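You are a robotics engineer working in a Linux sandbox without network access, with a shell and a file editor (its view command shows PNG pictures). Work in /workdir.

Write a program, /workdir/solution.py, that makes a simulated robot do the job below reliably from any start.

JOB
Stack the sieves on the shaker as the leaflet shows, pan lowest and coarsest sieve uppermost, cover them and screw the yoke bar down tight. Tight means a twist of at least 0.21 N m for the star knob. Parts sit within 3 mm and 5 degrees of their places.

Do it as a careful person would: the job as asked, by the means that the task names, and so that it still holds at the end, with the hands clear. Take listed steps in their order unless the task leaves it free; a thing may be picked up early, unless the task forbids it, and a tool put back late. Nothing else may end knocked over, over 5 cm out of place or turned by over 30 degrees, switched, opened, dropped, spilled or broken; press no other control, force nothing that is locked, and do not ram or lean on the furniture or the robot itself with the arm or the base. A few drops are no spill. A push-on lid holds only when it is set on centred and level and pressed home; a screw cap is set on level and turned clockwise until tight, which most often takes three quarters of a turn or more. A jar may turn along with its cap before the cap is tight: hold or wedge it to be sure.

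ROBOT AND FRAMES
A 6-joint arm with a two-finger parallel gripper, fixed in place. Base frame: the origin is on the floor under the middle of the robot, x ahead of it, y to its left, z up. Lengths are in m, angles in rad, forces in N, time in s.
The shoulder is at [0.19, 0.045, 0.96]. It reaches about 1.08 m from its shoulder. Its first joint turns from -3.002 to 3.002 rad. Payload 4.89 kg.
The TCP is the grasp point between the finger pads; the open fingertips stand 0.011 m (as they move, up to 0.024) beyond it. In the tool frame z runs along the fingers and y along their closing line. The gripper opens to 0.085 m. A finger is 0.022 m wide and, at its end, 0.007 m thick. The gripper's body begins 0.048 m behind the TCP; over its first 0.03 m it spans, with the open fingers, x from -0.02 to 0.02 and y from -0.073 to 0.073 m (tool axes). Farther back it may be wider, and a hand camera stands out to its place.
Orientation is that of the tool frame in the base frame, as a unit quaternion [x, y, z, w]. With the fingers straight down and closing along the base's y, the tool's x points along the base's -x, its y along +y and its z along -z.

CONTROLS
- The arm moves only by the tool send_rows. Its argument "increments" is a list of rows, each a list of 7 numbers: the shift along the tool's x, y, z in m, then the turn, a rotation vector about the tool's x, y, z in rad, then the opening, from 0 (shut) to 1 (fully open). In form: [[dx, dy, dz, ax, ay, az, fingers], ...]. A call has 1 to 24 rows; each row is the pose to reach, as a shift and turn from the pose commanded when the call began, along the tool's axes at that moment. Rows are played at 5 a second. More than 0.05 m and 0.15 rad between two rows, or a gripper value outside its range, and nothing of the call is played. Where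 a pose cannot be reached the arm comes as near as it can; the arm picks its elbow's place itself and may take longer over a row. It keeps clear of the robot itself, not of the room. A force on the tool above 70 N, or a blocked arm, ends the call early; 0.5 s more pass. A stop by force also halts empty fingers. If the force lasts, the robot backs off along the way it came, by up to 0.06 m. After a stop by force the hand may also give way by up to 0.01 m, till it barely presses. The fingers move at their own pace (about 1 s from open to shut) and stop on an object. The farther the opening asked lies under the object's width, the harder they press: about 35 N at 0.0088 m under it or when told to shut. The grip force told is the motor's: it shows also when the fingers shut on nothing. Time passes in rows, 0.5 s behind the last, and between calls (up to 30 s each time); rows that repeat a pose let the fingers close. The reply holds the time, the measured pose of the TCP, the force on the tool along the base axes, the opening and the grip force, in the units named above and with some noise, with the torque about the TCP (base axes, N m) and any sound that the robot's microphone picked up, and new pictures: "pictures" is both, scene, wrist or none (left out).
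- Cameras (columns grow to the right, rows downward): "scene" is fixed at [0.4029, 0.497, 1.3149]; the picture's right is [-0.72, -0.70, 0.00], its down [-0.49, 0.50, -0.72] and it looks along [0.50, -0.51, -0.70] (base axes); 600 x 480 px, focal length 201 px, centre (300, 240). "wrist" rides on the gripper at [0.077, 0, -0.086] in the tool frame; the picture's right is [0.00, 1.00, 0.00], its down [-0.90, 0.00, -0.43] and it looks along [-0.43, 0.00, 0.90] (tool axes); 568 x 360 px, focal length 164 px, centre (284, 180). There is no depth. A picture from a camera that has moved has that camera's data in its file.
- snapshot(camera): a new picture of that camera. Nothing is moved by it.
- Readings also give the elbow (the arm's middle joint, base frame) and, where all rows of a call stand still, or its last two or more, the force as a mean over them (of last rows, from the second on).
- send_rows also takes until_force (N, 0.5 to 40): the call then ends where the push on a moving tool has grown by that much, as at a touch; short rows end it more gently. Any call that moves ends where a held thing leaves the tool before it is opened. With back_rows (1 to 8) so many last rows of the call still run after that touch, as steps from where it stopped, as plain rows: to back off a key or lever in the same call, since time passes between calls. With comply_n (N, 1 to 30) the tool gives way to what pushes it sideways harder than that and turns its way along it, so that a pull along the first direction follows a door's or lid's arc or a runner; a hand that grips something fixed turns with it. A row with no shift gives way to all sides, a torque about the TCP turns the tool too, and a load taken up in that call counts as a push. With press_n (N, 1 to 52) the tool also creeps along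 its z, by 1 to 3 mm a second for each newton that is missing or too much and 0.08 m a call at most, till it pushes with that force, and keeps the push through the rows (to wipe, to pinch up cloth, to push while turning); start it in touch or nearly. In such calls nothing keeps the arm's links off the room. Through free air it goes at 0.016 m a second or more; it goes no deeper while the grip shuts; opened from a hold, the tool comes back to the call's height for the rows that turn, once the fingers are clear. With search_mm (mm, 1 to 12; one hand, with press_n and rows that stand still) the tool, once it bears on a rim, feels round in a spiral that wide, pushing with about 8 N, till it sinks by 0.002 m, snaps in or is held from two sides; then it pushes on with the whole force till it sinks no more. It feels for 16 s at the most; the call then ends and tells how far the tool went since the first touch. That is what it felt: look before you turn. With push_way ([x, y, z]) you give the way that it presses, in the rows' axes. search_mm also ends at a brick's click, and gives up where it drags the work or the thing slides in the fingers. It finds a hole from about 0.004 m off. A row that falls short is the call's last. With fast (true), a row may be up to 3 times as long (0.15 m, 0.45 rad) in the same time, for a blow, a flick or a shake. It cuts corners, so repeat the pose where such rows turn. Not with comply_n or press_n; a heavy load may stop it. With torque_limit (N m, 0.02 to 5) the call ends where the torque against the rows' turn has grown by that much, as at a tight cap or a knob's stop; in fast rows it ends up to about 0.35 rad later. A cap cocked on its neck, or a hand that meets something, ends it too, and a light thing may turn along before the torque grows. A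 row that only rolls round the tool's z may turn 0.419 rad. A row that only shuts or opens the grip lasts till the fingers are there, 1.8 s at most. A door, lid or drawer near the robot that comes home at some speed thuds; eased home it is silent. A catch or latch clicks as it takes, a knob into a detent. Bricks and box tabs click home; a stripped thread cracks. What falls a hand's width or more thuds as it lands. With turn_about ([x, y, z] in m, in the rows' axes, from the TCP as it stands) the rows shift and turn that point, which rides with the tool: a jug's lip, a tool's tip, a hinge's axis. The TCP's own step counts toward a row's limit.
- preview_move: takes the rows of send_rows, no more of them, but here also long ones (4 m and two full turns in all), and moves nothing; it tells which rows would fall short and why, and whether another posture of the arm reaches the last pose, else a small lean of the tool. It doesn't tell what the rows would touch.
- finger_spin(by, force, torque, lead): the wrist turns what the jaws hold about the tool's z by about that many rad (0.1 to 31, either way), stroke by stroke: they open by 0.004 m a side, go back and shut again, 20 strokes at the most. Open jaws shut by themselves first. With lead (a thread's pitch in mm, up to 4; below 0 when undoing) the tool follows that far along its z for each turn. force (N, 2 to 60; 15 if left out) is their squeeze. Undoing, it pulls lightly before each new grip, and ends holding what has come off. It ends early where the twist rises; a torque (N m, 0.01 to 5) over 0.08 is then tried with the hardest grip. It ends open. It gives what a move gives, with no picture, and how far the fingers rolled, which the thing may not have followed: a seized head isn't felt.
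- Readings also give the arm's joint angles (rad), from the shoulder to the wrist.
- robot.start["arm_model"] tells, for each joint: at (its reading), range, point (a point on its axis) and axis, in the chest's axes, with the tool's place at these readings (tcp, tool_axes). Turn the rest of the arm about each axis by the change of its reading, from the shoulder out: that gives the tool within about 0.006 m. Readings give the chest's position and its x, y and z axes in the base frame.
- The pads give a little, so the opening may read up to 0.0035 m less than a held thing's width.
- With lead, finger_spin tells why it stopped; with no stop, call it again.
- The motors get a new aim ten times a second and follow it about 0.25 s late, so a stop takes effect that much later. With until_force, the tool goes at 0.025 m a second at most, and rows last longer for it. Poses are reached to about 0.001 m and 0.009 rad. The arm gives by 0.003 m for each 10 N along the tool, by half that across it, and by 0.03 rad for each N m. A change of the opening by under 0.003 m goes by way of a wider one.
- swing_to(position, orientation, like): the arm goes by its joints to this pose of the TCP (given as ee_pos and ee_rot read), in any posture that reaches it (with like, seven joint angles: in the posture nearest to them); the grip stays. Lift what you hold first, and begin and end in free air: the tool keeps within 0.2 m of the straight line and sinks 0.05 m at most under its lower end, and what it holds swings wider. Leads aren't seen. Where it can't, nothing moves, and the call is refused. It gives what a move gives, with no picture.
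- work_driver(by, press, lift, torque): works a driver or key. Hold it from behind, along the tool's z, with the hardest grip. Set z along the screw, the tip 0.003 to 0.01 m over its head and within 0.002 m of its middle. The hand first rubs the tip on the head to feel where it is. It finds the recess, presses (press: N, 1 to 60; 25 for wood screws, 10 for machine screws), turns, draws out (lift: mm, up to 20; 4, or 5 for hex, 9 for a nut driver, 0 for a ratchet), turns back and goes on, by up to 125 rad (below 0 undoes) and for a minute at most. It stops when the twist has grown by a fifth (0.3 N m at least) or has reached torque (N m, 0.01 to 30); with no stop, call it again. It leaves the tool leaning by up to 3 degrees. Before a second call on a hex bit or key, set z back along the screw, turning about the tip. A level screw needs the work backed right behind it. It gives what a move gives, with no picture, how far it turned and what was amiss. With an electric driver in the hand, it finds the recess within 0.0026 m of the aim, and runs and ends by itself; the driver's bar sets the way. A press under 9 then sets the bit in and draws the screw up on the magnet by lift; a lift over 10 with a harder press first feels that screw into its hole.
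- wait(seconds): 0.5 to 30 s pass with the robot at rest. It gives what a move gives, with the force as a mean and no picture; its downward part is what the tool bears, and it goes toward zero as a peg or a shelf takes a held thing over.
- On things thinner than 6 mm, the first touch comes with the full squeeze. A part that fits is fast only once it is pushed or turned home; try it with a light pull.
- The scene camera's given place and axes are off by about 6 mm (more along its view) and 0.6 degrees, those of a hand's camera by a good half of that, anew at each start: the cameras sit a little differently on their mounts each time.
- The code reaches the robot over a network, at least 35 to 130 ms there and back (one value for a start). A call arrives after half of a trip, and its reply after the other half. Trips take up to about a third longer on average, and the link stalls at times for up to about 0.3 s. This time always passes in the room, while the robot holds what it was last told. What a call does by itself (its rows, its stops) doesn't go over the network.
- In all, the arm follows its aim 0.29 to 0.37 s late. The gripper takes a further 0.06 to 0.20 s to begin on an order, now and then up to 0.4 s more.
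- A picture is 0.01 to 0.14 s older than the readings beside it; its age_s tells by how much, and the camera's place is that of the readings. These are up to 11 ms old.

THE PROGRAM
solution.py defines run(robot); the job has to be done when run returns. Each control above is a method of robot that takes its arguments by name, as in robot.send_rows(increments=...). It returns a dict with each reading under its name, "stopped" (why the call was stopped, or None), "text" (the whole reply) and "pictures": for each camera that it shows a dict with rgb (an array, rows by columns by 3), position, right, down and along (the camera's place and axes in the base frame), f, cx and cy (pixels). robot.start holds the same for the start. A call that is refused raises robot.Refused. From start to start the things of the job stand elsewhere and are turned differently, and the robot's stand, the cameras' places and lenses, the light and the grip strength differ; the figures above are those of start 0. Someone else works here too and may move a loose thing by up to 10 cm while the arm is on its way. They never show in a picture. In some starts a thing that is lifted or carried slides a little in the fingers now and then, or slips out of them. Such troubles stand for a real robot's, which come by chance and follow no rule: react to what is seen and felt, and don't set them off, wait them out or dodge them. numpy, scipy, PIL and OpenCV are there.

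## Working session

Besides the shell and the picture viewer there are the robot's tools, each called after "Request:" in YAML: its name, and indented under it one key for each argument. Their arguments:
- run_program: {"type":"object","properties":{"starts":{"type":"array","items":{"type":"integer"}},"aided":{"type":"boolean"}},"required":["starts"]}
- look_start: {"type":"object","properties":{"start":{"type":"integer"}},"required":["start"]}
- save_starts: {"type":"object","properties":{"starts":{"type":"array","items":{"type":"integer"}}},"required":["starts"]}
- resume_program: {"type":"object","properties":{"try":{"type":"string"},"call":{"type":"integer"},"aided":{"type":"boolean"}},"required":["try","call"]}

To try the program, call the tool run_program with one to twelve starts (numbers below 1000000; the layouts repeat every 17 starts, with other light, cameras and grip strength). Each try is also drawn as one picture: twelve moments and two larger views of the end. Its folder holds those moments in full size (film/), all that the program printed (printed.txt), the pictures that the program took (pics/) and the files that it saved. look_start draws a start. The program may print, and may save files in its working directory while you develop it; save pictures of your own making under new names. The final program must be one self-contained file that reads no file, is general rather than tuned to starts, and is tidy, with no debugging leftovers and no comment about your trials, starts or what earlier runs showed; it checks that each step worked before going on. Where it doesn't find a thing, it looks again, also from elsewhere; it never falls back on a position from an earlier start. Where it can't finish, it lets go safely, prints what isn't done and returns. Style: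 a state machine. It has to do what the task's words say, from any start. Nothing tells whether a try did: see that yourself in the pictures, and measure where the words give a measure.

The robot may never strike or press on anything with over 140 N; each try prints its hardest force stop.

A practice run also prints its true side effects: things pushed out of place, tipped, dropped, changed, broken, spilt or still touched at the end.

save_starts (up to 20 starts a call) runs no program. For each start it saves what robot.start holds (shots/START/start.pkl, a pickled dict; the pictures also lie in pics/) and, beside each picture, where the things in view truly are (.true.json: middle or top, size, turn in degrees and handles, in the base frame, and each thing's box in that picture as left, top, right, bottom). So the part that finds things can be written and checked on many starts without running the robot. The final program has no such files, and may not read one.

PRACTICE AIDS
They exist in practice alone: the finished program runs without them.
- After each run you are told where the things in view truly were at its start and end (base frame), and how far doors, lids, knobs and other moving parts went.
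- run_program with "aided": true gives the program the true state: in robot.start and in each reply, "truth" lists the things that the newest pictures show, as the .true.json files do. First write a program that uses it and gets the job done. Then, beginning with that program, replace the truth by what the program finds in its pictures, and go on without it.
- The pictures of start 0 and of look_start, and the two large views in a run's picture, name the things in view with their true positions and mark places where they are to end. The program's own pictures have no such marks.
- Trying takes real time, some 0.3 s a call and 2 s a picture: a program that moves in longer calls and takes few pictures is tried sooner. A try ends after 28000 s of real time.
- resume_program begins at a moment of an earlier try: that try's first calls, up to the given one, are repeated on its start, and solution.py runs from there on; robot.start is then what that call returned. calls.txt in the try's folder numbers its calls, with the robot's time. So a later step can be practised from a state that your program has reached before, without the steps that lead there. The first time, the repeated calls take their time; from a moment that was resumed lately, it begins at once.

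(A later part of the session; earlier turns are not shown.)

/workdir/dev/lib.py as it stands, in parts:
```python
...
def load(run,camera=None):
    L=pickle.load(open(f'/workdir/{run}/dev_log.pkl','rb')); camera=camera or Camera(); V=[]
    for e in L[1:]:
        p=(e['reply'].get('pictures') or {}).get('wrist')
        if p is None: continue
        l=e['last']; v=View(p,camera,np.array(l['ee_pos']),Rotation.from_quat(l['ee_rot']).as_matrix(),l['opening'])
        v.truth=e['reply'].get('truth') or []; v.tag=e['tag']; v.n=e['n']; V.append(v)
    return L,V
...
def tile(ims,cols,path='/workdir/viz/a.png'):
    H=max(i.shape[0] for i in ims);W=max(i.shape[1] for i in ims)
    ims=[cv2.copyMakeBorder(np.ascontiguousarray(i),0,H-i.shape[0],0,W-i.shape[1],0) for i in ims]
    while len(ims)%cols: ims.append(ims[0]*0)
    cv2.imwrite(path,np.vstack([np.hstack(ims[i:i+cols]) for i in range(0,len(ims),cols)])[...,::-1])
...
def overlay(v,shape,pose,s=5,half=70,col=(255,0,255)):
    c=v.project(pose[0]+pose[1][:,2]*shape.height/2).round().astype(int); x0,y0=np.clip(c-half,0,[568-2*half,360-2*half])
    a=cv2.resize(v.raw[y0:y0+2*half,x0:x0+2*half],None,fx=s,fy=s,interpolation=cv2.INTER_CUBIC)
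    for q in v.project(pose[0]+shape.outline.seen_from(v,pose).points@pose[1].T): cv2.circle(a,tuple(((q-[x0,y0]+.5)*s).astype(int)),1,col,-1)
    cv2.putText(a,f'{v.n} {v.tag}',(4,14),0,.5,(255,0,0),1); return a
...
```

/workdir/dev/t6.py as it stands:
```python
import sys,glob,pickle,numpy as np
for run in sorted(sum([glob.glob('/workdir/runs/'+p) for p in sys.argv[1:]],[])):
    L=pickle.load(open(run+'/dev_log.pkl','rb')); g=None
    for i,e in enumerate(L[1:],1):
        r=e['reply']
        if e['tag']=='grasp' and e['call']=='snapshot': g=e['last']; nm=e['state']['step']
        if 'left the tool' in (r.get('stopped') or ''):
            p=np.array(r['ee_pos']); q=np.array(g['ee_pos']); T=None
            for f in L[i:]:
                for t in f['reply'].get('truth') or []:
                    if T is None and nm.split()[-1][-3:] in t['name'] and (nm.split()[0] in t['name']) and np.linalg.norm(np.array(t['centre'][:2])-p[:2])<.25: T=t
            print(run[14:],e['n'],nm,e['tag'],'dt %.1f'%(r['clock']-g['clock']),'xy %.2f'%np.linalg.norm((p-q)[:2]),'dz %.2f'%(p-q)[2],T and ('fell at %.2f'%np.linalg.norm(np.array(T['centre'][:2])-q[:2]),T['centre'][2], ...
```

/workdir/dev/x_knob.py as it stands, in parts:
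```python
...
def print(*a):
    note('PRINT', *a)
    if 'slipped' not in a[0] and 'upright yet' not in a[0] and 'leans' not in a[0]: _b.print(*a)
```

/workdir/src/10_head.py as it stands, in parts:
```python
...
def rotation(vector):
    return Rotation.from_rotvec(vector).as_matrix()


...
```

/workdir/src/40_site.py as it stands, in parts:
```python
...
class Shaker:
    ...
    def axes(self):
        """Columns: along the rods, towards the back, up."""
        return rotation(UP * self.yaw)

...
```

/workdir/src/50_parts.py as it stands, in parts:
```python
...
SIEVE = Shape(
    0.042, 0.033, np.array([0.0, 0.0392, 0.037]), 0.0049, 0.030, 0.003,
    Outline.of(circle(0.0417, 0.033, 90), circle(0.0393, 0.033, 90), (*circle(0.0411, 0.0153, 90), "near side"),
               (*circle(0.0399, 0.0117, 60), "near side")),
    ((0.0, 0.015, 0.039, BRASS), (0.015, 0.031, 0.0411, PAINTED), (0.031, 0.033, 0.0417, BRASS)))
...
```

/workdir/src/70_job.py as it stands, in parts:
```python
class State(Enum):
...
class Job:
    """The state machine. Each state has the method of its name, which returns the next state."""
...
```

```bash
cd /workdir && cat src/30_view.py; sed -n '1,/^class Finder/p' src/55_fallen.py; cat runs/030_start121/pics/042_wrist.json; cat dev/lib.py
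```

```text
def brassiness(rgb):
    red, green, blue = np.moveaxis(rgb, -1, 0)
    return (np.minimum(red, 1.25 * green) - blue) / (red + green + blue + 0.15)


def tealness(rgb):
    red, green, blue = np.moveaxis(rgb, -1, 0)
    return (np.minimum(green, 1.1 * blue) - red - np.maximum(blue - 1.3 * green, 0)) / (red + green + blue + 0.3)


def brightness(rgb):
    return rgb.mean(axis=-1)


def fingertip_depth(opening):
    """How far the fingertips stand beyond the TCP."""
    return 0.024 - 0.013 * (opening / FULL_OPENING) ** 2


class Camera:
    """What is learnt about the wrist camera: how it sits on its mount, and the bench's grey."""

    def __init__(self):
        self.mount = np.zeros(6)
        self.grey = None


class View:
    """A wrist picture with colours relative to the bench's grey, and the tool pose it was taken at."""

    def __init__(self, picture, camera, tool_place, tool_axes, opening):
        self.camera = camera
        self.raw = picture["rgb"]
        if camera.grey is None:
            camera.grey = np.median(self.raw[40:190, 150:-150].reshape(-1, 3), axis=0)
        self.given_place = np.array(picture["position"], float)
        self.given_axes = Rotation.from_matrix(
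            np.stack([picture["right"], picture["down"], picture["along"]], axis=1)).as_matrix()
        self.focal = picture["f"]
        self.centre = np.array([picture["cx"], picture["cy"]]) - 0.5
        self.tool_place, self.tool_axes, self.opening = tool_place, tool_axes, opening
        self.refresh()

    def refresh(self):
        self.rgb = (self.raw / self.camera.grey).astype(np.float32)
        self.soft = np.sqrt(self.rgb + 0.05)
        self.place, self.axes = self.pose(self.camera.mount)
        self.free = self.free_of_hand()

    def pose(self, mount):
        return self.given_place + self.given_axes @ mount[:3], self.given_axes @ rotation(mount[3:])

    def project(self, points, mount=None):
        place, axes = (self.place, self.axes) if mount is None else self.pose(mount)
        local = (points - place) @ axes
        return self.centre + self.focal * local[..., :2] / np.maximum(local[..., 2:], 1e-3)

    def rays(self, pixels, mount=None):
        axes = self.axes if mount is None else self.pose(mount)[1]
        flat = (pixels - self.centre) / self.focal
        return np.concatenate([flat, np.ones_like(flat[..., :1])], axis=-1) @ axes.T

    def blank_out(self, mask, corners):
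        """Clear the pixels of a mask that a convex solid covers."""
        depth = (corners - self.place) @ self.axes[:, 2] - 0.005
        crossings = [corners[i] + (corners[j] - corners[i]) * depth[i] / (depth[i] - depth[j])
                     for i in np.flatnonzero(depth > 0) for j in np.flatnonzero(depth <= 0)]
        if np.any(depth > 0):
            pixels = self.project(np.vstack([corners[depth > 0], *crossings]))
            cv2.fillConvexPoly(mask, cv2.convexHull(pixels.round().astype(np.int32)), 0)

    def free_of_hand(self):
        """1 where the picture is not covered by the gripper."""
        half, tip = self.opening / 2, fingertip_depth(self.opening)
        pad = [(0.011, half, tip), (0.011, half + 0.009, tip), (0.011, half, tip - 0.04),
               (0.011, half + 0.014, tip - 0.035)]
        links = [(0.018, half + 0.002, tip - 0.04), (0.014, half + 0.031, tip - 0.042),
                 (0.015, half * 0.4 + 0.056, -0.075), (0.018, 0.006, -0.075)]
        body = [(0.02, 0.0, -0.066), (0.02, 0.03, -0.066), (0.036, 0.03, -0.09), (0.036, 0.0, -0.09)]
        free = np.ones(self.raw.shape[:2], np.uint8)
        for corners in (pad, links, body):
            for side in (1, -1):
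                solid = np.array([(x * face, y * side, z) for x, y, z in corners for face in (1, -1)])
                self.blank_out(free, self.tool_place + solid @ self.tool_axes.T)
        return cv2.erode(free, np.ones((5, 5), np.uint8), borderType=cv2.BORDER_CONSTANT, borderValue=0)

    def free_of(self, solids):
        """1 where the picture is covered neither by the gripper nor by any of the convex solids."""
        mask = self.free.copy()
        for corners in solids:
            self.blank_out(mask, corners)
        return mask

    def sample(self, image, pixels):
        """Interpolated values of an image at a 2-D grid of pixel places."""
        return cv2.remap(image, pixels.astype(np.float32), None, cv2.INTER_LINEAR)

    def sees(self, pixels, mask=None):
        mask = self.free if mask is None else mask
        columns, rows = np.moveaxis(np.round(pixels).astype(int), -1, 0)
        return mask[np.clip(rows, 0, mask.shape[0] - 1), np.clip(columns, 0, mask.shape[1] - 1)] > 0


class Grid:
    """A level raster over the bench, onto which pictures are rectified."""

    def __init__(self, middle, half_size, cell):
        self.cell = cell
        count = int(half_size / cell)
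        steps = np.arange(-count, count + 1) * cell
        self.xs, self.ys = middle[0] + steps, middle[1] + steps

    def points(self, z):
        return np.stack(np.broadcast_arrays(self.xs[None, :], self.ys[:, None], z), axis=-1)

    def point(self, index, z):
        return np.array([self.xs[index[1]], self.ys[index[0]], z])

    def kernel_axes(self, half_size, yaw=0.0):
        """Coordinates along and across yaw of the cells of a filter kernel."""
        count = int(np.ceil(half_size / self.cell))
        steps = np.arange(-count, count + 1) * self.cell
        x, y = steps[None, :], steps[:, None]
        return x * np.cos(yaw) + y * np.sin(yaw), y * np.cos(yaw) - x * np.sin(yaw)


def mean_under(image, region):
    return cv2.filter2D(image.astype(np.float32), -1, (region / region.sum()).astype(np.float32),
                        borderType=cv2.BORDER_CONSTANT)


def peak(score):
    return np.unravel_index(np.argmax(score), score.shape)


def circle(radius, z, count=72):
    """Points on a level circle, and the outward normals."""
    angles = np.linspace(0, 2 * np.pi, count, endpoint=False)
    normals = np.stack([np.cos(angles), np.sin(angles), 0 * angles], axis=1)
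    return normals * radius + UP * z, normals


def rectangle(size, z, counts, inset=0.85):
    """Points on the sides of a level rectangle, and the outward normals."""
    points, normals = [], []
    for axis, count in enumerate(counts):
        for side in (1, -1):
            normal = np.eye(3)[1 - axis] * side
            along = np.outer(np.linspace(-inset, inset, count), np.eye(3)[axis]) * size[axis] / 2
            points.append(along + normal * size[1 - axis] / 2 + UP * z)
            normals.append(np.tile(normal, (count, 1)))
    return np.vstack(points), np.vstack(normals)


def trace(view, points, tangents, outward, image, kind, span):
    """Search across a projected contour for an edge or a dark line.

    Returns the pixels found, the outward normals in the picture and how marked each find is.
    """
    pixels = view.project(points)
    along = view.project(points + 1e-4 * tangents) - pixels
    normals = np.stack([along[:, 1], -along[:, 0]], axis=1)
    normals /= np.linalg.norm(normals, axis=1, keepdims=True) + 1e-12
    normals *= np.sign(np.sum(normals * (view.project(points + 1e-4 * outward) - pixels), axis=1))[:, None]
    offsets = np.arange(-span - 2, span + 2.01, 0.25)
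    line = pixels[:, None] + normals[:, None] * offsets[None, :, None]
    profile = view.sample(image, line)
    if kind == "dark line":
        response = gaussian_filter1d(profile, 3.5, axis=1, order=2) * 16
    else:
        response = gaussian_filter1d(profile, 2.0, axis=1, order=1) * 4
        if kind == "any edge":
            response = np.linalg.norm(np.atleast_3d(response), axis=2)
        elif kind == "falling edge":
            response = -response
    response, offsets = response[:, 7:-7], offsets[7:-7]
    best = 1 + np.argmax(response[:, 1:-1] * (1 - 0.3 * (offsets[1:-1] / span) ** 2), axis=1)
    before, top, after = (response[np.arange(len(best)), best + k] for k in (-1, 0, 1))
    found = offsets[best] + 0.125 * np.clip((before - after) / np.minimum(before - 2 * top + after, -1e-9), -2, 2)
    ends = line[:, [8, len(line[0]) // 2, -9]]
    return pixels + normals * found[:, None], normals, np.maximum(top, 0) * view.sees(ends).all(axis=1)




def along_axis(axis):
    """Axes of a round part whose own axis points the given way; the second one is level."""
    return rotation(UP * np.arctan2(axis[1], axis[0])) @ rotation([0.0, np.arccos(np.clip(axis[2], -1, 1)), 0.0])


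def directions(count):
    """Unit vectors spread evenly over the sphere, from straight up to straight down."""
    heights = np.linspace(1.0, -1.0, count)
    return np.array([np.sqrt(1 - z * z) * unit(2.39996 * i) + UP * z for i, z in enumerate(heights)])


def lattice(reach, steps):
    offsets = np.linspace(-reach, reach, 2 * steps + 1)
    return np.stack(np.meshgrid(offsets, offsets, offsets), axis=-1).reshape(-1, 3)


def lowest_point(shape, pose):
    place, axes = pose
    if shape.length:
        halves = np.array([shape.length / 2, shape.radius, shape.height / 2])
        return place[2] + halves[2] * axes[2, 2] - halves @ np.abs(axes[2])
    return place[2] + min(z * axes[2, 2] - radius * np.hypot(*axes[:2, 2])
                          for low, high, radius, _ in shape.drums for z in (low, high))


def paint(view, shape, pose):
    """A patch that tells where a round part looks brass, where dark, and what lies just outside it.

    Returns the patch and the pixel of its corner.
    """
    place, axes = pose
    level = (view.place - place) @ axes[:, 2]

    def ring(radius, z):
        return view.project(place + circle(radius, z, 20)[0] @ axes.T)

    layers = [(np.vstack([ring(radius, low), ring(radius, high)]), colour) for low, high, radius, colour
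              in sorted(shape.drums, key=lambda drum: -abs((drum[0] + drum[1]) / 2 - level))]
    pixels = np.vstack([layer[0] for layer in layers])
    corner = np.floor(pixels.min(axis=0)) - 4
    width, height = np.minimum(np.ceil(pixels.max(axis=0)) + 5 - corner, 250).astype(int)
    patch = np.zeros((height, width, 3), np.uint8)

    def fill(image, points, colour):
        cv2.fillConvexPoly(image, cv2.convexHull(np.round(16 * (points - corner)).astype(np.int32)), colour, 8, 4)
        return image

    for points, colour in layers:
        fill(patch, points, (*colour, 1))
    if shape is SIEVE and not 0.0 < level < shape.height:
        mouth = ring(0.039, shape.height) if level > 0 else ring(0.035, 0.0)
        floor = fill(np.zeros((height, width), np.uint8), ring(0.035, MESH_Z), 1)
        patch[fill(np.zeros_like(floor), mouth, 1) & floor > 0, 0] = 0
    patch[..., 2] = cv2.dilate(patch[..., 2], np.ones((7, 7), np.uint8)) - patch[..., 2]
    return patch.astype(np.float32), corner


def signs(rgb):
    """How brass and how dark the pixels are, each from -1 to 1."""
    brass = np.clip(brassiness(rgb) / 0.06 - 1.6, -1.0, 1.0)
    dark = np.clip((0.68 - brightness(rgb)) / 0.14, -1.0, 1.0)
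    return brass, np.minimum.reduce([dark, -brass, np.clip(2.0 - tealness(rgb) / 0.025, -1.0, 1.0)])


class Finder:
{"position": [0.6974, -0.1906, 0.9166], "right": [0.499, 0.8666, 0.0013], "down": [0.7834, -0.4518, 0.4267], "along": [0.3704, -0.2119, -0.9044], "f": 163.8, "cx": 284.0, "cy": 180.0, "age_s": 0.087}import sys,glob,pickle,os,time
import numpy as np
np.set_printoptions(precision=4,suppress=True,linewidth=170)
exec(compile(''.join(open(f).read() for f in sorted(glob.glob('/workdir/src/*.py'))),'src','exec'),globals())
def load(run,camera=None):
    L=pickle.load(open(f'/workdir/{run}/dev_log.pkl','rb')); camera=camera or Camera(); V=[]
    for e in L[1:]:
        p=(e['reply'].get('pictures') or {}).get('wrist')
        if p is None: continue
        l=e['last']; v=View(p,camera,np.array(l['ee_pos']),Rotation.from_quat(l['ee_rot']).as_matrix(),l['opening'])
        v.truth=e['reply'].get('truth') or []; v.tag=e['tag']; v.n=e['n']; V.append(v)
    return L,V
def alltruth(V):
    T={}
    for v in V:
        for t in v.truth: T[(t['name'],round(t['centre'][0],2),round(t['centre'][1],2))]=t
    return list(T.values())
def tile(ims,cols,path='/workdir/viz/a.png'):
    H=max(i.shape[0] for i in ims);W=max(i.shape[1] for i in ims)
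    ims=[cv2.copyMakeBorder(np.ascontiguousarray(i),0,H-i.shape[0],0,W-i.shape[1],0) for i in ims]
    while len(ims)%cols: ims.append(ims[0]*0)
    cv2.imwrite(path,np.vstack([np.hstack(ims[i:i+cols]) for i in range(0,len(ims),cols)])[...,::-1])
SURVEYS=['runs/010_start16']+sorted(r[9:] for r in glob.glob('/workdir/runs/011_*'))
def loadcal(run):
    c=pickle.load(open('/workdir/dev/cal.pkl','rb'))[run]
    cam=Camera(); cam.mount=c[0]; L,V=load(run,cam)
    cam.grey=bench_grey(V,Shaker(*c[1:3])); [v.refresh() for v in V]
    return L,V,Shaker(*c[1:3]),Leaflet(*c[3:6])
def u8(x,s=130): return np.clip(x*s,0,255).astype(np.uint8)
import json
def oldview(f,opening,cam=None):
    p=json.load(open(f'/workdir/runs/{f[:3]}_start1/pics/{f[4:]}_wrist.json')); p['rgb']=cv2.imread(f'/workdir/runs/{f[:3]}_start1/pics/{f[4:]}_wrist.png')[:,:,::-1].copy()
    cam=Camera(); cam.mount=np.array([0.0008,0.0006,-0.0015,0.0059,0.005,0.0017]); cam.grey=np.array([140.,140,142])
    C=np.stack([p['right'],p['down'],p['along']],1); Ct=np.array([[0,1,0],[-.903,0,-.43],[-.43,0,.903]]).T
    A=Rotation.from_matrix(C@Ct.T).as_matrix()
    return View(p,cam,np.array(p["position"])-A@np.array([.077,0,-.086]),A,opening)
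def kind(n): return {'sieve cover':COVER,'yoke bar':YOKE,'star knob':KNOB,'leaflet':None}.get(n,SIEVE)
def loadrun(run):
    L=pickle.load(open(f'/workdir/{run}/dev_log.pkl','rb')); cam=Camera(); V=[]
    last=[e for e in L if e.get('state')][-1]['state']; cam.mount=last['mount']; cam.grey=last['grey']
    for e in L[1:]:
        p=(e['reply'].get('pictures') or {}).get('wrist')
        if p is None: continue
        l=e['last']; v=View(p,cam,np.array(l['ee_pos']),Rotation.from_quat(l['ee_rot']).as_matrix(),l['opening'])
        v.truth=e['reply'].get('truth') or []; v.tag=e['tag']; v.n=e['n']; v.state=e['state']; V.append(v)
    return L,V,last['shaker'] and Shaker(*last['shaker']),last['leaflet'] and Leaflet(*last['leaflet'])
def target(v):
    T=[t for t in v.truth if kind(t['name'])]
    if not T: return None
    t=min(T,key=lambda t:np.linalg.norm(v.tool_place+v.tool_axes[:,2]*.025-t['centre'])+(0 if t['name'].split()[-1][-3:] in v.state['step'] and (kind(t['name']) is not SIEVE or t['name'].split()[0] in v.state['step'] or 'pan' in t['name']) else 1))
    foot=np.array([*t['centre'][:2],0.]); h=kind(t['name']).height
    foot[2]=(t['centre'][2]-h/2+sum(t['foot_top_z'])-h)/3
    if abs(foot[2]-.74)<.001: foot[2]=.74
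    return t,foot
def overlay(v,shape,pose,s=5,half=70,col=(255,0,255)):
    c=v.project(pose[0]+pose[1][:,2]*shape.height/2).round().astype(int); x0,y0=np.clip(c-half,0,[568-2*half,360-2*half])
    a=cv2.resize(v.raw[y0:y0+2*half,x0:x0+2*half],None,fx=s,fy=s,interpolation=cv2.INTER_CUBIC)
    for q in v.project(pose[0]+shape.outline.seen_from(v,pose).points@pose[1].T): cv2.circle(a,tuple(((q-[x0,y0]+.5)*s).astype(int)),1,col,-1)
    cv2.putText(a,f'{v.n} {v.tag}',(4,14),0,.5,(255,0,0),1); return a
SH=dict(SIEVE=SIEVE,COVER=COVER,YOKE=YOKE,KNOB=KNOB)
def snaps(run): return pickle.load(open(f'/workdir/{run}/dev_snap.pkl','rb'))
def site_of(s):
    K=Kinematics(s['start']); P=lambda t: Part(SH[t[0]],*t[1:])
    S=Site(K,Shaker(*s['shaker']),Leaflet(*s['leaflet']),[P(t) for t in s['loose']],[P(t) for t in s['fitted']])
    return S,(S.loose+S.fitted)[s['part']] if s['part'] is not None else None
def fk(start,q):
    m=start['arm_model']; C=np.array(start['chest axes']); P=np.array(m['point'])@C+start['chest position']; A=np.array(m['axis'])@C
    P=np.vstack([P,np.array(m['tcp'])@C+start['chest position']])
    for i in range(7):
        R=rotation(A[i]*(q[i]-m['at'][i])); P[i+1:]=(P[i+1:]-P[i])@R.T+P[i]; A[i+1:]=A[i+1:]@R.T
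    return P,A
```

```bash
cd /workdir && cat src/50_parts.py
```

```text
@dataclass
class Outline:
    """Points on a part's edges with their tangents; those that are one-sided show only towards the camera."""
    points: np.ndarray
    tangents: np.ndarray
    outward: np.ndarray
    one_sided: np.ndarray

    @staticmethod
    def of(*edges):
        points, outward = (np.vstack([edge[i] for edge in edges]) for i in (0, 1))
        one_sided = np.concatenate([np.full(len(edge[0]), len(edge) > 2) for edge in edges])
        return Outline(points, np.cross(UP, outward), outward, one_sided)

    def seen_from(self, view, pose):
        place, axes = pose
        points = place + self.points @ axes.T
        sight = view.place - points
        facing = np.sum(sight * (self.outward @ axes.T), axis=1) > 0.25 * np.linalg.norm(sight, axis=1)
        keep = facing | ~self.one_sided
        return Outline(self.points[keep], self.tangents[keep], self.outward[keep], self.one_sided[keep])


@dataclass(eq=False)
class Shape:
    """A kind of part. Its frame has the origin in the middle of its foot and z up.

    The grip is the place of the TCP when the part is held, the width is what lies between the pads, and the
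    funnel is how far off its place the part still slides in. A round part is made of drums: each has a lower
    and an upper height, a radius and a colour.
    """
    radius: float
    height: float
    grip: np.ndarray
    width: float
    approach_width: float
    funnel: float
    outline: Outline
    drums: tuple = ()
    length: float = 0.0


def yoke_hole(side):
    points, outward = circle(0.0049, 0.016, 24)
    return points + [side * ROD_OFFSET, 0.0, 0.0], outward


BRASS, DARK, PAINTED = (1, 0), (0, 1), (0, 0)
MESH_Z, KNOB_HEAD_Z = 0.010, 0.013

SIEVE = Shape(
    0.042, 0.033, np.array([0.0, 0.0392, 0.037]), 0.0049, 0.030, 0.003,
    Outline.of(circle(0.0417, 0.033, 90), circle(0.0393, 0.033, 90), (*circle(0.0411, 0.0153, 90), "near side"),
               (*circle(0.0399, 0.0117, 60), "near side")),
    ((0.0, 0.015, 0.039, BRASS), (0.015, 0.031, 0.0411, PAINTED), (0.031, 0.033, 0.0417, BRASS)))
COVER = Shape(
    0.042, 0.031, np.array([0.0, 0.0, 0.035]), 0.0315, 0.055, 0.003,
    Outline.of(circle(0.0417, 0.0108, 120), (*circle(0.0153, 0.010, 48), "near side")),
    ((0.0, 0.008, 0.038, BRASS), (0.008, 0.0108, 0.0417, BRASS), (0.0108, 0.031, 0.0155, DARK)))
YOKE = Shape(
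    0.012, 0.016, np.array([0.0, 0.0, 0.0255]), 0.024, 0.048, 0.0018,
    Outline.of(rectangle((0.156, 0.024), 0.016, (30, 10)), yoke_hole(1), yoke_hole(-1)), length=0.156)
KNOB = Shape(
    0.016, 0.018, np.array([0.0, 0.0, 0.0248]), 0.0315, 0.052, 0.0018,
    Outline.of(circle(0.00654, 0.018, 36), circle(0.0041, 0.018, 24)),
    ((0.0, 0.008, 0.0098, BRASS), (0.008, 0.018, 0.0155, DARK), (0.018, 0.0181, 0.0065, BRASS)))

# The sieves from the finest to the coarsest, with the colours of their bands.
BAND_COLOURS = {"dust sieve": (0.28, 0.32, 0.55), "sand sieve": (0.30, 0.50, 0.29),
                "grit sieve": (0.90, 0.71, 0.21), "gravel sieve": (0.68, 0.30, 0.26)}
SIEVE_NAMES = ["pan", *BAND_COLOURS]
SIEVE_PITCH, SKIRT = 0.025, 0.008


@dataclass(eq=False)
class Part:
    """A part as it was last seen."""
    shape: Shape
    place: np.ndarray
    axes: np.ndarray
    score: float = 0.0
    name: str = ""

    @property
    def pose(self):
        return self.place, self.axes

    @property
    def middle(self):
        return self.place + self.axes[:, 2] * self.shape.height / 2

    @property
    def tilt(self):
        return np.arccos(np.clip(self.axes[2, 2], -1.0, 1.0))

    @property
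    def standing(self):
        """Whether it stands upright on the bench."""
        return self.tilt < 0.01 and abs(self.place[2] - BENCH_Z) < 0.001

    def stand_under(self, place, axes):
        """Take it to stand on the bench, straight under a pose."""
        self.place, self.axes = at_height(place, BENCH_Z), rotation(UP * np.arctan2(axes[1, 0], axes[0, 0]))

    def distance(self, points):
        along, across, up = np.moveaxis((points - self.place) @ self.axes, -1, 0)
        shape = self.shape
        along = np.maximum(np.abs(along) - max(shape.length / 2 - shape.radius, 0.0), 0.0)
        return beyond(np.hypot(along, across) - shape.radius, np.abs(up - shape.height / 2) - shape.height / 2)


class Mosaic:
    """Views blended on a level raster, leaving out whatever the given solids hide."""

    def __init__(self, views, grid, solids):
        self.grid, self.views, self.masks = grid, views, [view.free_of(solids) for view in views]

    def at(self, height):
        """Colours at a height over the bench, and where they are known."""
        points, total, weights = self.grid.points(BENCH_Z + height), 0.0, 1e-9
        for view, mask in zip(self.views, self.masks):
            pixels, sight = view.project(points), view.place - points
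            weight = view.sees(pixels, mask) * sight[..., 2] ** 3 / np.linalg.norm(sight, axis=-1) ** 5
            total, weights = total + view.sample(view.rgb, pixels) * weight[..., None], weights + weight
        return (total / weights[..., None]).astype(np.float32), weights > 0.3

    def ring_means(self, image, known, inner, outer, sectors):
        """Means over the sectors of a ring round each cell, sorted; unknown sectors take the whole ring's mean."""
        x, y = self.grid.kernel_axes(outer)
        ring = (np.hypot(x, y) >= inner) & (np.hypot(x, y) <= outer)
        sector = np.floor((np.arctan2(y, x) / (2 * np.pi) + 0.51) * sectors) % sectors
        sums = np.array([mean_under(image * known, ring & (sector == k)) for k in range(sectors)])
        shares = np.array([mean_under(known, ring & (sector == k)) for k in range(sectors)])
        whole = sums.mean(axis=0) / np.maximum(shares.mean(axis=0), 0.6)
        return np.sort(np.where(shares > 0.5, sums / np.maximum(shares, 0.5), whole), axis=0)

    def sieve_score(self):
        rgb, known = self.at(SIEVE.height)
        brass = np.clip(brassiness(rgb), 0.0, 0.25) / 0.25
        rim = self.ring_means(brass, known, 0.0365, 0.0415, 12)
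        round_it = self.ring_means(brass, known, 0.0445, 0.050, 12)
        return rim[:6].mean(axis=0) - round_it[:9].mean(axis=0), None

    def cover_score(self):
        rgb, known = self.at(0.009)
        brass = np.clip(brassiness(rgb), 0.0, 0.25) / 0.25
        disc = np.minimum(*(self.ring_means(brass, known, inner, inner + 0.008, 12)[3:9].mean(axis=0)
                            for inner in (0.021, 0.032)))
        round_it = self.ring_means(brass, known, 0.044, 0.050, 12)[:9].mean(axis=0)
        rgb, known = self.at(COVER.height)
        handle = self.ring_means(np.clip(brassiness(rgb) / 0.25, 0.0, 1.0), known, 0.0, 0.013, 1)[0]
        return (disc - round_it - handle) * known, None

    def knob_score(self):
        rgb, known = self.at(KNOB.height)
        light, brass = brightness(rgb), np.clip(brassiness(rgb), 0.0, 0.2) / 0.2
        body = self.ring_means(light, known, 0.009, 0.014, 6)[-2]
        bench = self.ring_means(light, known, 0.022, 0.030, 8)[2]
        insert = self.ring_means(brass, known, 0.003, 0.007, 1)[0] - self.ring_means(brass, known, 0.01, 0.015, 1)[0]
        return np.sqrt(np.clip(1.0 - body / (bench + 0.05), 0.0, 0.5) * 2 * np.clip(insert, 0.0, 1.0)) * known, None

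    def yoke_score(self):
        rgb, known = self.at(YOKE.height)
        light, grid = brightness(rgb), self.grid
        face = self.ring_means(light, known, 0.0065, 0.0105, 6)[0]
        hole = self.ring_means(light, known, 0.0, 0.0035, 1)[0]
        plain = np.clip(2.0 - 12 * np.abs(self.ring_means(brassiness(rgb), known, 0.0, 0.0105, 1)[0]), 0.0, 1.0)
        holes = (np.clip(1.0 - hole / (face + 0.03), 0.0, 0.4) / 0.4 * plain * known * (face > 0.4)).astype(np.float32)
        steps = [np.diff(np.log(light + 0.1), axis=axis, prepend=0) * known for axis in (1, 0)]
        best, yaws = np.zeros_like(holes), np.zeros_like(holes)
        for yaw in np.radians(np.arange(0, 180, 1.5)):
            shift = unit(yaw)[:2] * ROD_OFFSET / grid.cell
            first, second = (cv2.warpAffine(holes, np.c_[np.eye(2), side * shift], holes.shape[::-1])
                             for side in (1, -1))
            score = np.sqrt(first * second)
            if score.max() > 0.2:
                along, across = map(np.abs, grid.kernel_axes(0.08, yaw))
                edges = np.clip(np.abs(steps[1] * np.cos(yaw) - steps[0] * np.sin(yaw)) / 0.06, 0.0, 1.0)
                sides = mean_under(edges, (along < 0.075) & (np.abs(across - 0.012) < 0.002))
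                middle = mean_under(edges, (along < 0.052) & (across < 0.007))
                score = np.sqrt(score * np.clip(1.3 * (sides - middle), 0.0, 1.0))
                yaws[score > best] = yaw
                best = np.maximum(best, score)
        return best, yaws

    def heaps(self, shape, height):
        """How much the cells look like the middle of a brass or dark thing of the shape's size."""
        rgb, known = self.at(height)
        marked = np.maximum(*signs(rgb)) / 2 + 0.5
        inside = self.ring_means(marked, known, 0.0, 0.85 * shape.radius, 1)[0]
        round_it = self.ring_means(marked, known, 1.2 * shape.radius + 0.005, 1.2 * shape.radius + 0.013, 8)
        return (inside - round_it[:6].mean(axis=0)) * known

    def find(self, shape, count, least):
        """The best matches of a shape standing on the bench."""
        score, yaws = {SIEVE: self.sieve_score, COVER: self.cover_score, KNOB: self.knob_score,
                       YOKE: self.yoke_score}[shape]()
        found, points = [], self.grid.points(BENCH_Z)
        while len(found) < count and score.max() > least:
            index = peak(score)
            yaw = 0.0 if yaws is None else yaws[index]
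            found.append(Part(shape, points[index], rotation(UP * yaw), score[index]))
            score[np.linalg.norm(points - points[index], axis=-1) < max(1.7 * shape.radius, shape.length / 2)] = 0.0
        return found


def moved(pose, twists, pivot):
    """Poses reached by shifts and turns (rows of six numbers, base axes) about a pivot."""
    turns = rotation(twists[..., 3:])
    return pivot + turns @ (pose[0] - pivot) + twists[..., :3], turns @ pose[1]


def edge_support(view, outline, pose, places, axes):
    """How well the outline lies on the picture's edges, for many poses near the given one."""
    points = pose[0] + outline.points @ pose[1].T
    along = view.project(points + 1e-4 * outline.tangents @ pose[1].T) - view.project(points)
    normals = 0.9 * along[:, ::-1] * [1, -1] / np.linalg.norm(along, axis=1, keepdims=True)
    support = []
    for first in range(0, len(places), 2000):
        chunk = slice(first, first + 2000)
        pixels = view.project(places[chunk, None] + outline.points @ np.swapaxes(axes[chunk], 1, 2))
        step = view.sample(view.soft, pixels + normals) - view.sample(view.soft, pixels - normals)
        support.append(np.sum(np.minimum(np.linalg.norm(step, axis=2) / 0.15, 1.0) * view.sees(pixels), axis=1))
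    return np.concatenate(support)


def fit_pose(views, shape, pose, freedoms, pivot=None):
    """Move a pose so that the shape's edges match the views.

    Each freedom is a twist, the farthest that the pose may have moved that way, and the number of steps in
    which it is searched to either side. Returns the pose and the share of the edges that bear it out.
    """
    pivot = pose[0] if pivot is None else pivot
    twists = np.array([twist for twist, _ in freedoms])
    outlines = [shape.outline.seen_from(view, pose) for view in views]
    guesses = np.stack(np.meshgrid(*[np.arange(-steps, steps + 1) / max(steps, 1) for _, steps in freedoms]), axis=-1)
    guesses = guesses.reshape(-1, len(freedoms))
    support = sum(edge_support(view, outline, pose, *moved(pose, guesses @ twists, pivot))
                  for view, outline in zip(views, outlines))
    amounts = guesses[np.argmax(support * (1 - 0.03 * np.sum(guesses ** 2, axis=1)))]

    def misfit(candidate):
        place, axes = moved(pose, candidate @ twists, pivot)
        return np.concatenate([np.sum((view.project(place + points @ axes.T) - pixels) * normals, axis=1)
                               for view, points, pixels, normals in traces])

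    for span in (1.5, 1.25, 1.0):
        place, axes = moved(pose, amounts @ twists, pivot)
        traces, visible = [], 0
        for view, outline in zip(views, outlines):
            points = place + outline.points @ axes.T
            pixels, normals, strength = trace(view, points, outline.tangents @ axes.T, outline.outward @ axes.T,
                                              view.soft, "any edge", span)
            good = (strength > 0.025) & (np.linalg.norm(pixels - view.project(points), axis=1) < span - 0.15)
            traces.append((view, outline.points[good], pixels[good], normals[good]))
            visible += view.sees(view.project(points)).sum()
        amounts = least_squares(lambda a: np.r_[misfit(a), 0.3 * a], amounts, bounds=(-1.5, 1.5),
                                loss="soft_l1", f_scale=0.25).x
    return moved(pose, amounts @ twists, pivot), np.sum(np.abs(misfit(amounts)) < 0.6) / max(visible, 40)


def slide(direction, reach, steps=0):
    return np.r_[direction * reach, np.zeros(3)], steps


def swivel(axis, reach, steps=0):
    return np.r_[np.zeros(3), axis * reach], steps


def fit_level(views, part, reach=0.007):
    """Refine the pose of a part that stands level at a known height."""
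    freedoms = [slide(axis, reach, 10) for axis in np.eye(3)[:2]]
    if part.shape.length:
        freedoms.append(swivel(UP, 0.05, 5))
    (part.place, part.axes), part.score = fit_pose(views, part.shape, part.pose, freedoms)
    return part


def correct_mount(views, sieve):
    """Shift the camera on its mount so that two opposite views put a sieve at one place on the bench."""
    fits = [fit_pose([view], SIEVE, fit_level([view], replace(sieve)).pose, [slide(a, 0.004, 4) for a in np.eye(3)])
            for view in views]
    (first, _), (second, _) = (pose for pose, _ in fits)
    error = at_height((first - second) / 2, (first[2] + second[2]) / 2 - BENCH_Z)
    if min(quality for _, quality in fits) < 0.55 or np.linalg.norm(error) > 0.005:
        return False
    views[0].camera.mount = views[0].camera.mount - np.r_[error @ views[0].given_axes, np.zeros(3)]
    return True


def fit_in_hand(view, shape, pose, pivoting):
    """Refine the pose of a held part, which may have slid along the fingers or even pivoted between the pads."""
    across, closing, along = view.tool_axes.T
    freedoms = [slide(along, 0.014, 24), slide(closing, 0.001, 1)]
    if pivoting:
        freedoms += [slide(across, 0.008, 10), swivel(closing, 0.3, 8)]
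    return fit_pose([view], shape, pose, freedoms, view.tool_place)


def between_pads(shape, grip):
    """A grip as seen, set right along the closing line, where the pads leave the part no play."""
    place, axes = grip
    axis = axes[:, 2]
    pinched = place + axis * ((fingertip_depth(shape.width) - 0.008 - place[2]) / axis[2])
    return place - [0.0, pinched[1] + shape.grip[1], 0.0], axes


def sieve_likeness(views, pose):
    """How much a sieve looks like each of the stack: the pan has a brass floor, the others a coloured band."""
    steepest = max(views, key=lambda view: view.sees(view.project(pose[0])) * (
        (view.place - pose[0]) @ pose[1][:, 2] / np.linalg.norm(view.place - pose[0])))
    floor = steepest.project(pose[0] + np.vstack([circle(r, 0.012, 16)[0] for r in (0.005, 0.012)]) @ pose[1].T)
    solid = np.mean(brassiness(steepest.sample(steepest.rgb, floor[None])[0]) > 0.12)
    colours = band_colours(views, pose)
    hues = np.array([(1.0, 1.0, 1.0), *BAND_COLOURS.values()])
    gaps = np.linalg.norm((colours / colours.sum(axis=1, keepdims=True))[:, None]
                          - hues / hues.sum(axis=1, keepdims=True), axis=2)
    votes = np.bincount(np.argmin(gaps, axis=1), minlength=len(hues))[1:]
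    return np.r_[solid, (1.0 - solid) * votes / (votes.sum() + 0.1 * len(colours))]


def band_colours(views, pose):
    """Colours on a sieve's band, from the places at which the band shows broadest."""
    outward = circle(1.0, 0.0, 90)[1] @ pose[1].T
    colours, breadths = [], []
    for view in views:
        low, middle, high = (pose[0] + outward * 0.0415 + pose[1][:, 2] * z for z in (0.020, 0.026, 0.032))
        along = view.project(middle + 1e-4 * np.cross(pose[1][:, 2], outward)) - view.project(middle)
        rise = view.project(high) - view.project(low)
        breadth = np.abs(rise[:, 0] * along[:, 1] - rise[:, 1] * along[:, 0]) / np.linalg.norm(along, axis=1)
        pixels = view.project(middle)
        breadths.append(breadth * view.sees(pixels) * (np.sum((view.place - middle) * outward, axis=1) > 0))
        colours.append(view.sample(view.rgb, pixels[None])[0])
    colours, breadths = np.vstack(colours), np.concatenate(breadths)
    return colours[breadths >= 0.55 * breadths.max()] + 0.01
```

```bash
cd /workdir && cat > dev/replay.py <<'EOF'
exec(open('/workdir/dev/lib.py').read())
def pics(run):
    fs=sorted(glob.glob(f'/workdir/runs/{run}/pics/*_wrist.png'),key=lambda f:int(os.path.basename(f).split('_')[0]))
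    out=[]
    for f in fs[1:]:
        p=json.load(open(f[:-3]+'json')); p['rgb']=cv2.imread(f)[:,:,::-1].copy(); p['n']=int(os.path.basename(f).split('_')[0]); out.append(p)
    return out
class Fake:
    def __init__(s,run,start):
        s.start=start; s.P=pics(run); s.i=0; s.place=np.array(start['ee_pos']); s.axes=Rotation.from_quat(start['ee_rot']).as_matrix(); s.op=.085; s.width=0.0049
    def reading(s): return dict(ee_pos=s.place.copy(),ee_rot=Rotation.from_matrix(s.axes).as_quat(),opening=s.op,stopped=None,text='')
    def send_rows(s,increments,**k):
        r=increments[-1]; s.place=s.place+s.axes@r[:3]; s.axes=s.axes@rotation(r[3:6]); s.op=max(r[6]*.085,s.width); return s.reading()
    def wait(s,**k): return s.reading()
    def snapshot(s,camera):
        p=s.P[s.i]; s.i+=1; return dict(pictures=dict(wrist=p))
EOF
cat > dev/r121.py <<'EOF'
exec(open('/workdir/dev/replay.py').read())
L=pickle.load(open('/workdir/runs/031_start121/dev_log.pkl','rb'))
f=Fake('030_start121',L[0]['reply']); j=Job(f)
VS=[]
_look=Job.look
def look(s):
    v=_look(s); VS.append(v); return v
Job.look=look
st=State.SURVEY
while st!=State.GRASP:
    print(st); st=getattr(j,st.name.lower())()
    print('  pic',f.P[f.i-1]['n'],j.suspects,j.part and (j.part.place,j.part.axes[:,2],j.part.score))
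print(j.camera.mount)
pickle.dump((VS,j.site,j.part),open('/tmp/r121.pkl','wb'))
ims=[overlay(v,SIEVE,j.part.pose) for v in VS[-3:] if not setattr(v,'n',0) and not setattr(v,'tag','')]
tile(ims,3,'/tmp/a.png')
EOF
python3 dev/r121.py
```

```text
State.SURVEY
  pic 27 [] None
State.ADJUST
  pic 37 [] None
State.CHOOSE
  pic 37 [] (array([ 0.7436, -0.2621,  0.74  ]), array([0., 0., 1.]), np.float32(0.55758333))
State.APPROACH
  pic 42 [array([ 0.7706, -0.2906,  0.7565]), array([ 0.7376, -0.1676,  0.7565])] (array([ 0.7436, -0.2621,  0.74  ]), array([0., 0., 1.]), np.float32(0.55758333))
State.EXAMINE
  pic 54 [] (array([ 0.8023, -0.2946,  0.7633]), array([-0.2536, -0.6184,  0.7439]), np.float64(0.5537385430575568))
State.APPROACH
  pic 54 [] (array([ 0.8023, -0.2946,  0.7633]), array([-0.2536, -0.6184,  0.7439]), np.float64(0.5537385430575568))
[-0.0002  0.0004 -0.0057 -0.0019 -0.0019  0.0028]
```

View /tmp/a.png

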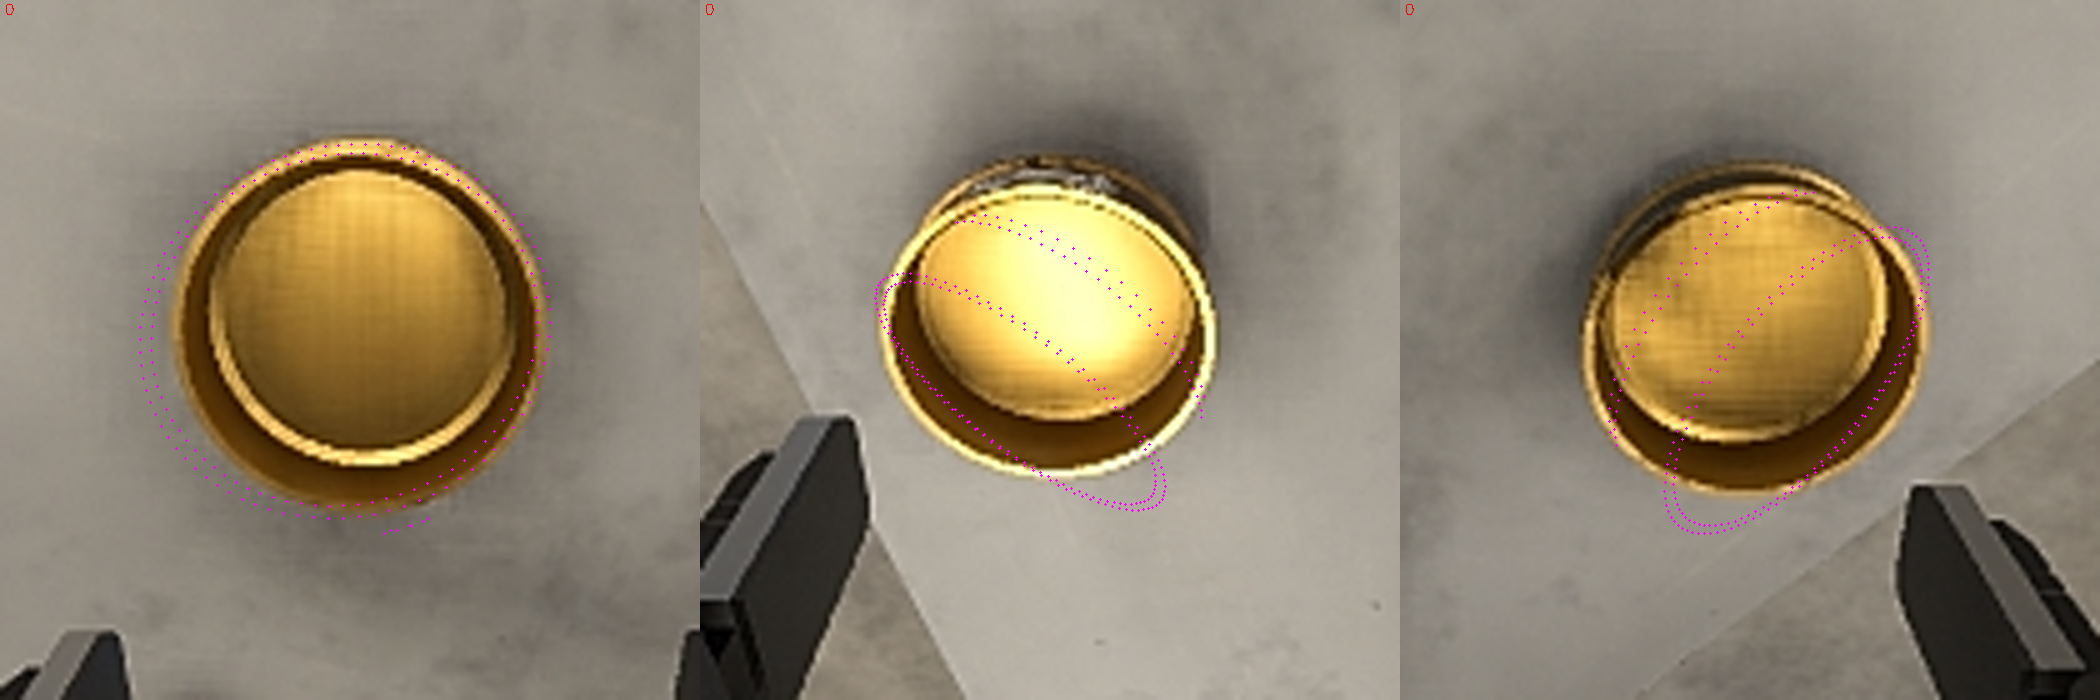

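```bash
cd /workdir && ls runs | sed 's/_start.*//' | uniq -c | tr '\n' ' '; echo; for r in runs/*/; do if [ -f $r/dev_log.pkl ] && ! grep -q PRACTICE $r/dev_log.txt; then echo -n "$(basename $r) "; fi; done > /tmp/nat.txt; wc -w /tmp/nat.txt; python3 dev/t6.py $(cat /tmp/nat.txt | tr ' ' '\n' | awk -F_ '$1>=17') 2>&1 | cut -c1-130 | head -70; cat runs/02[39]_*/printed.txt runs/030_*/printed.txt | grep -E "slipped|not sit" | sort | uniq -c
```

```text
      1 002       1 003       1 004       1 005       1 006       1 007       1 008      12 009       1 010      12 011       1 012       1 013       1 014       1 015       1 016       1 017       4 018       1 019      12 020       1 021      12 022      12 023       3 024       8 025       8 026      12 027       8 028      12 029      12 030       3 031 
66 /tmp/nat.txt
018_start0 32 pan grasp dt 2.1 xy 0.00 dz 0.05 ('fell at 0.04', 0.757, 0)
018_start0 194 yoke bar carry dt 7.3 xy 0.19 dz 0.05 ('fell at 0.11', 0.748, 0)
018_start0 208 yoke bar carry dt 5.0 xy 0.16 dz 0.05 ('fell at 0.08', 0.748, 0)
018_start0 240 star knob carry dt 4.9 xy 0.09 dz 0.05 ('fell at 0.05', 0.749, 180)
018_start2 87 grit sieve grasp dt 2.4 xy 0.00 dz 0.05 ('fell at 0.04', 0.757, 0)
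018_start2 135 cover carry dt 5.1 xy 0.03 dz 0.20 ('fell at 0.01', 0.755, 0)
018_start2 168 yoke bar carry dt 5.0 xy 0.13 dz 0.05 ('fell at 0.06', 0.748, 0)
018_start2 227 star knob set_down dt 17.1 xy 0.01 dz 0.14 ('fell at 0.21', 0.749, 180)
018_start4 64 dust sieve carry dt 5.2 xy 0.00 dz 0.20 ('fell at 0.04', 0.757, 0)
018_start4 97 sand sieve carry dt 4.9 xy 0.00 dz 0.18 ('fell at 0.00', 0.757, 0)
020_start11 50 dust sieve carry dt 6.5 xy 0.00 dz 0.27 ('fell at 0.04', 0.757, 0)
020_start11 82 sand sieve grasp dt 2.6 xy 0.00 dz 0.05 ('fell at 0.04', 0.757, 0)
020_start11 169 yoke bar carry dt 11.2 xy 0.33 dz 0.26 ('fell at 0.34', 0.748, 0)
020_start12 147 yoke bar carry dt 10.3 xy 0.42 dz 0.25 ('fell at 0.41', 0.748, 0)
022_start0 40 pan set_down dt 4.5 xy 0.13 dz 0.06 ('fell at 0.03', 0.757, 0)
022_start0 88 pan set_down dt 4.2 xy 0.09 dz 0.06 ('fell at 0.04', 0.757, 0)
022_start0 124 pan carry dt 5.3 xy 0.01 dz 0.21 ('fell at 0.08', 0.757, 0)
022_start0 217 gravel sieve carry dt 4.6 xy 0.16 dz 0.06 ('fell at 0.02', 0.757, 0)
022_start0 249 cover carry dt 4.9 xy 0.03 dz 0.17 ('fell at 0.04', 0.755, 0)
022_start0 334 star knob grasp dt 2.5 xy 0.00 dz 0.06 ('fell at 0.07', 0.749, 180)
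022_start12 79 sand sieve grasp dt 4.8 xy 0.00 dz 0.06 ('fell at 0.00', 0.757, 0)
022_start12 109 grit sieve grasp dt 2.4 xy 0.00 dz 0.06 ('fell at 0.04', 0.757, 0)
022_start12 158 cover carry dt 4.7 xy 0.15 dz 0.06 ('fell at 0.04', 0.756, 0)
022_start19 183 star knob carry dt 9.9 xy 0.28 dz 0.21 ('fell at 0.27', 0.749, 0)
022_start2 40 pan carry dt 5.0 xy 0.00 dz 0.19 ('fell at 0.03', 0.757, 0)
022_start22 58 dust sieve grasp dt 2.5 xy 0.00 dz 0.06 ('fell at 0.04', 0.757, 0)
022_start22 88 sand sieve carry dt 5.3 xy 0.00 dz 0.23 ('fell at 0.04', 0.757, 0)
022_start5 145 cover carry dt 5.3 xy 0.20 dz 0.06 ('fell at 0.12', 0.755, 0)
022_start5 187 yoke bar grasp dt 2.7 xy 0.00 dz 0.06 ('fell at 0.00', 0.748, 0)
024_start27 104 pan grasp dt 4.8 xy 0.02 dz 0.06 ('fell at 0.03', 0.757, 0)
024_start31 40 pan carry dt 7.5 xy 0.17 dz 0.27 ('fell at 0.06', 0.757, 0)
024_start31 73 dust sieve carry dt 6.9 xy 0.05 dz 0.27 ('fell at 0.01', 0.757, 0)
024_start34 182 cover grasp dt 2.7 xy 0.00 dz 0.06 ('fell at 0.00', 0.755, 0)
027_start48 59 dust sieve carry dt 6.0 xy 0.34 dz 0.06 ('fell at 0.25', 0.757, 0)
027_start49 136 cover grasp dt 2.6 xy 0.00 dz 0.06 ('fell at 0.00', 0.756, 0)
027_start49 166 yoke bar carry dt 5.0 xy 0.16 dz 0.06 ('fell at 0.09', 0.748, 0)
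027_start49 203 yoke bar grasp dt 2.5 xy 0.00 dz 0.06 ('fell at 0.01', 0.748, 0)
027_start55 39 pan grasp dt 2.5 xy 0.00 dz 0.06 ('fell at 0.02', 0.757, 0)
027_start55 131 grit sieve grasp dt 2.3 xy 0.00 dz 0.06 ('fell at 0.04', 0.757, 0)
027_start55 142 grit sieve carry dt 4.9 xy 0.24 dz 0.06 ('fell at 0.15', 0.757, 0)
027_start55 194 cover carry dt 6.7 xy 0.15 dz 0.21 ('fell at 0.14', 0.755, 0)
031_start107 117 gravel sieve carry dt 5.2 xy 0.07 dz 0.08 ('fell at 0.03', 0.757, 0)
031_start114 39 pan grasp dt 2.7 xy 0.00 dz 0.06 ('fell at 0.01', 0.757, 0)
      4 cover: it slipped out of the fingers
      6 dust sieve: it slipped out of the fingers
      2 gravel sieve: it slipped out of the fingers
      7 grit sieve: it slipped out of the fingers
      1 pan: it does not sit in its place
      3 pan: it slipped out of the fingers
      6 sand sieve: it slipped out of the fingers
      2 star knob: it does not sit in its place
      7 star knob: it slipped out of the fingers
      2 yoke bar: it does not sit in its place
     14 yoke bar: it slipped out of the fingers
```

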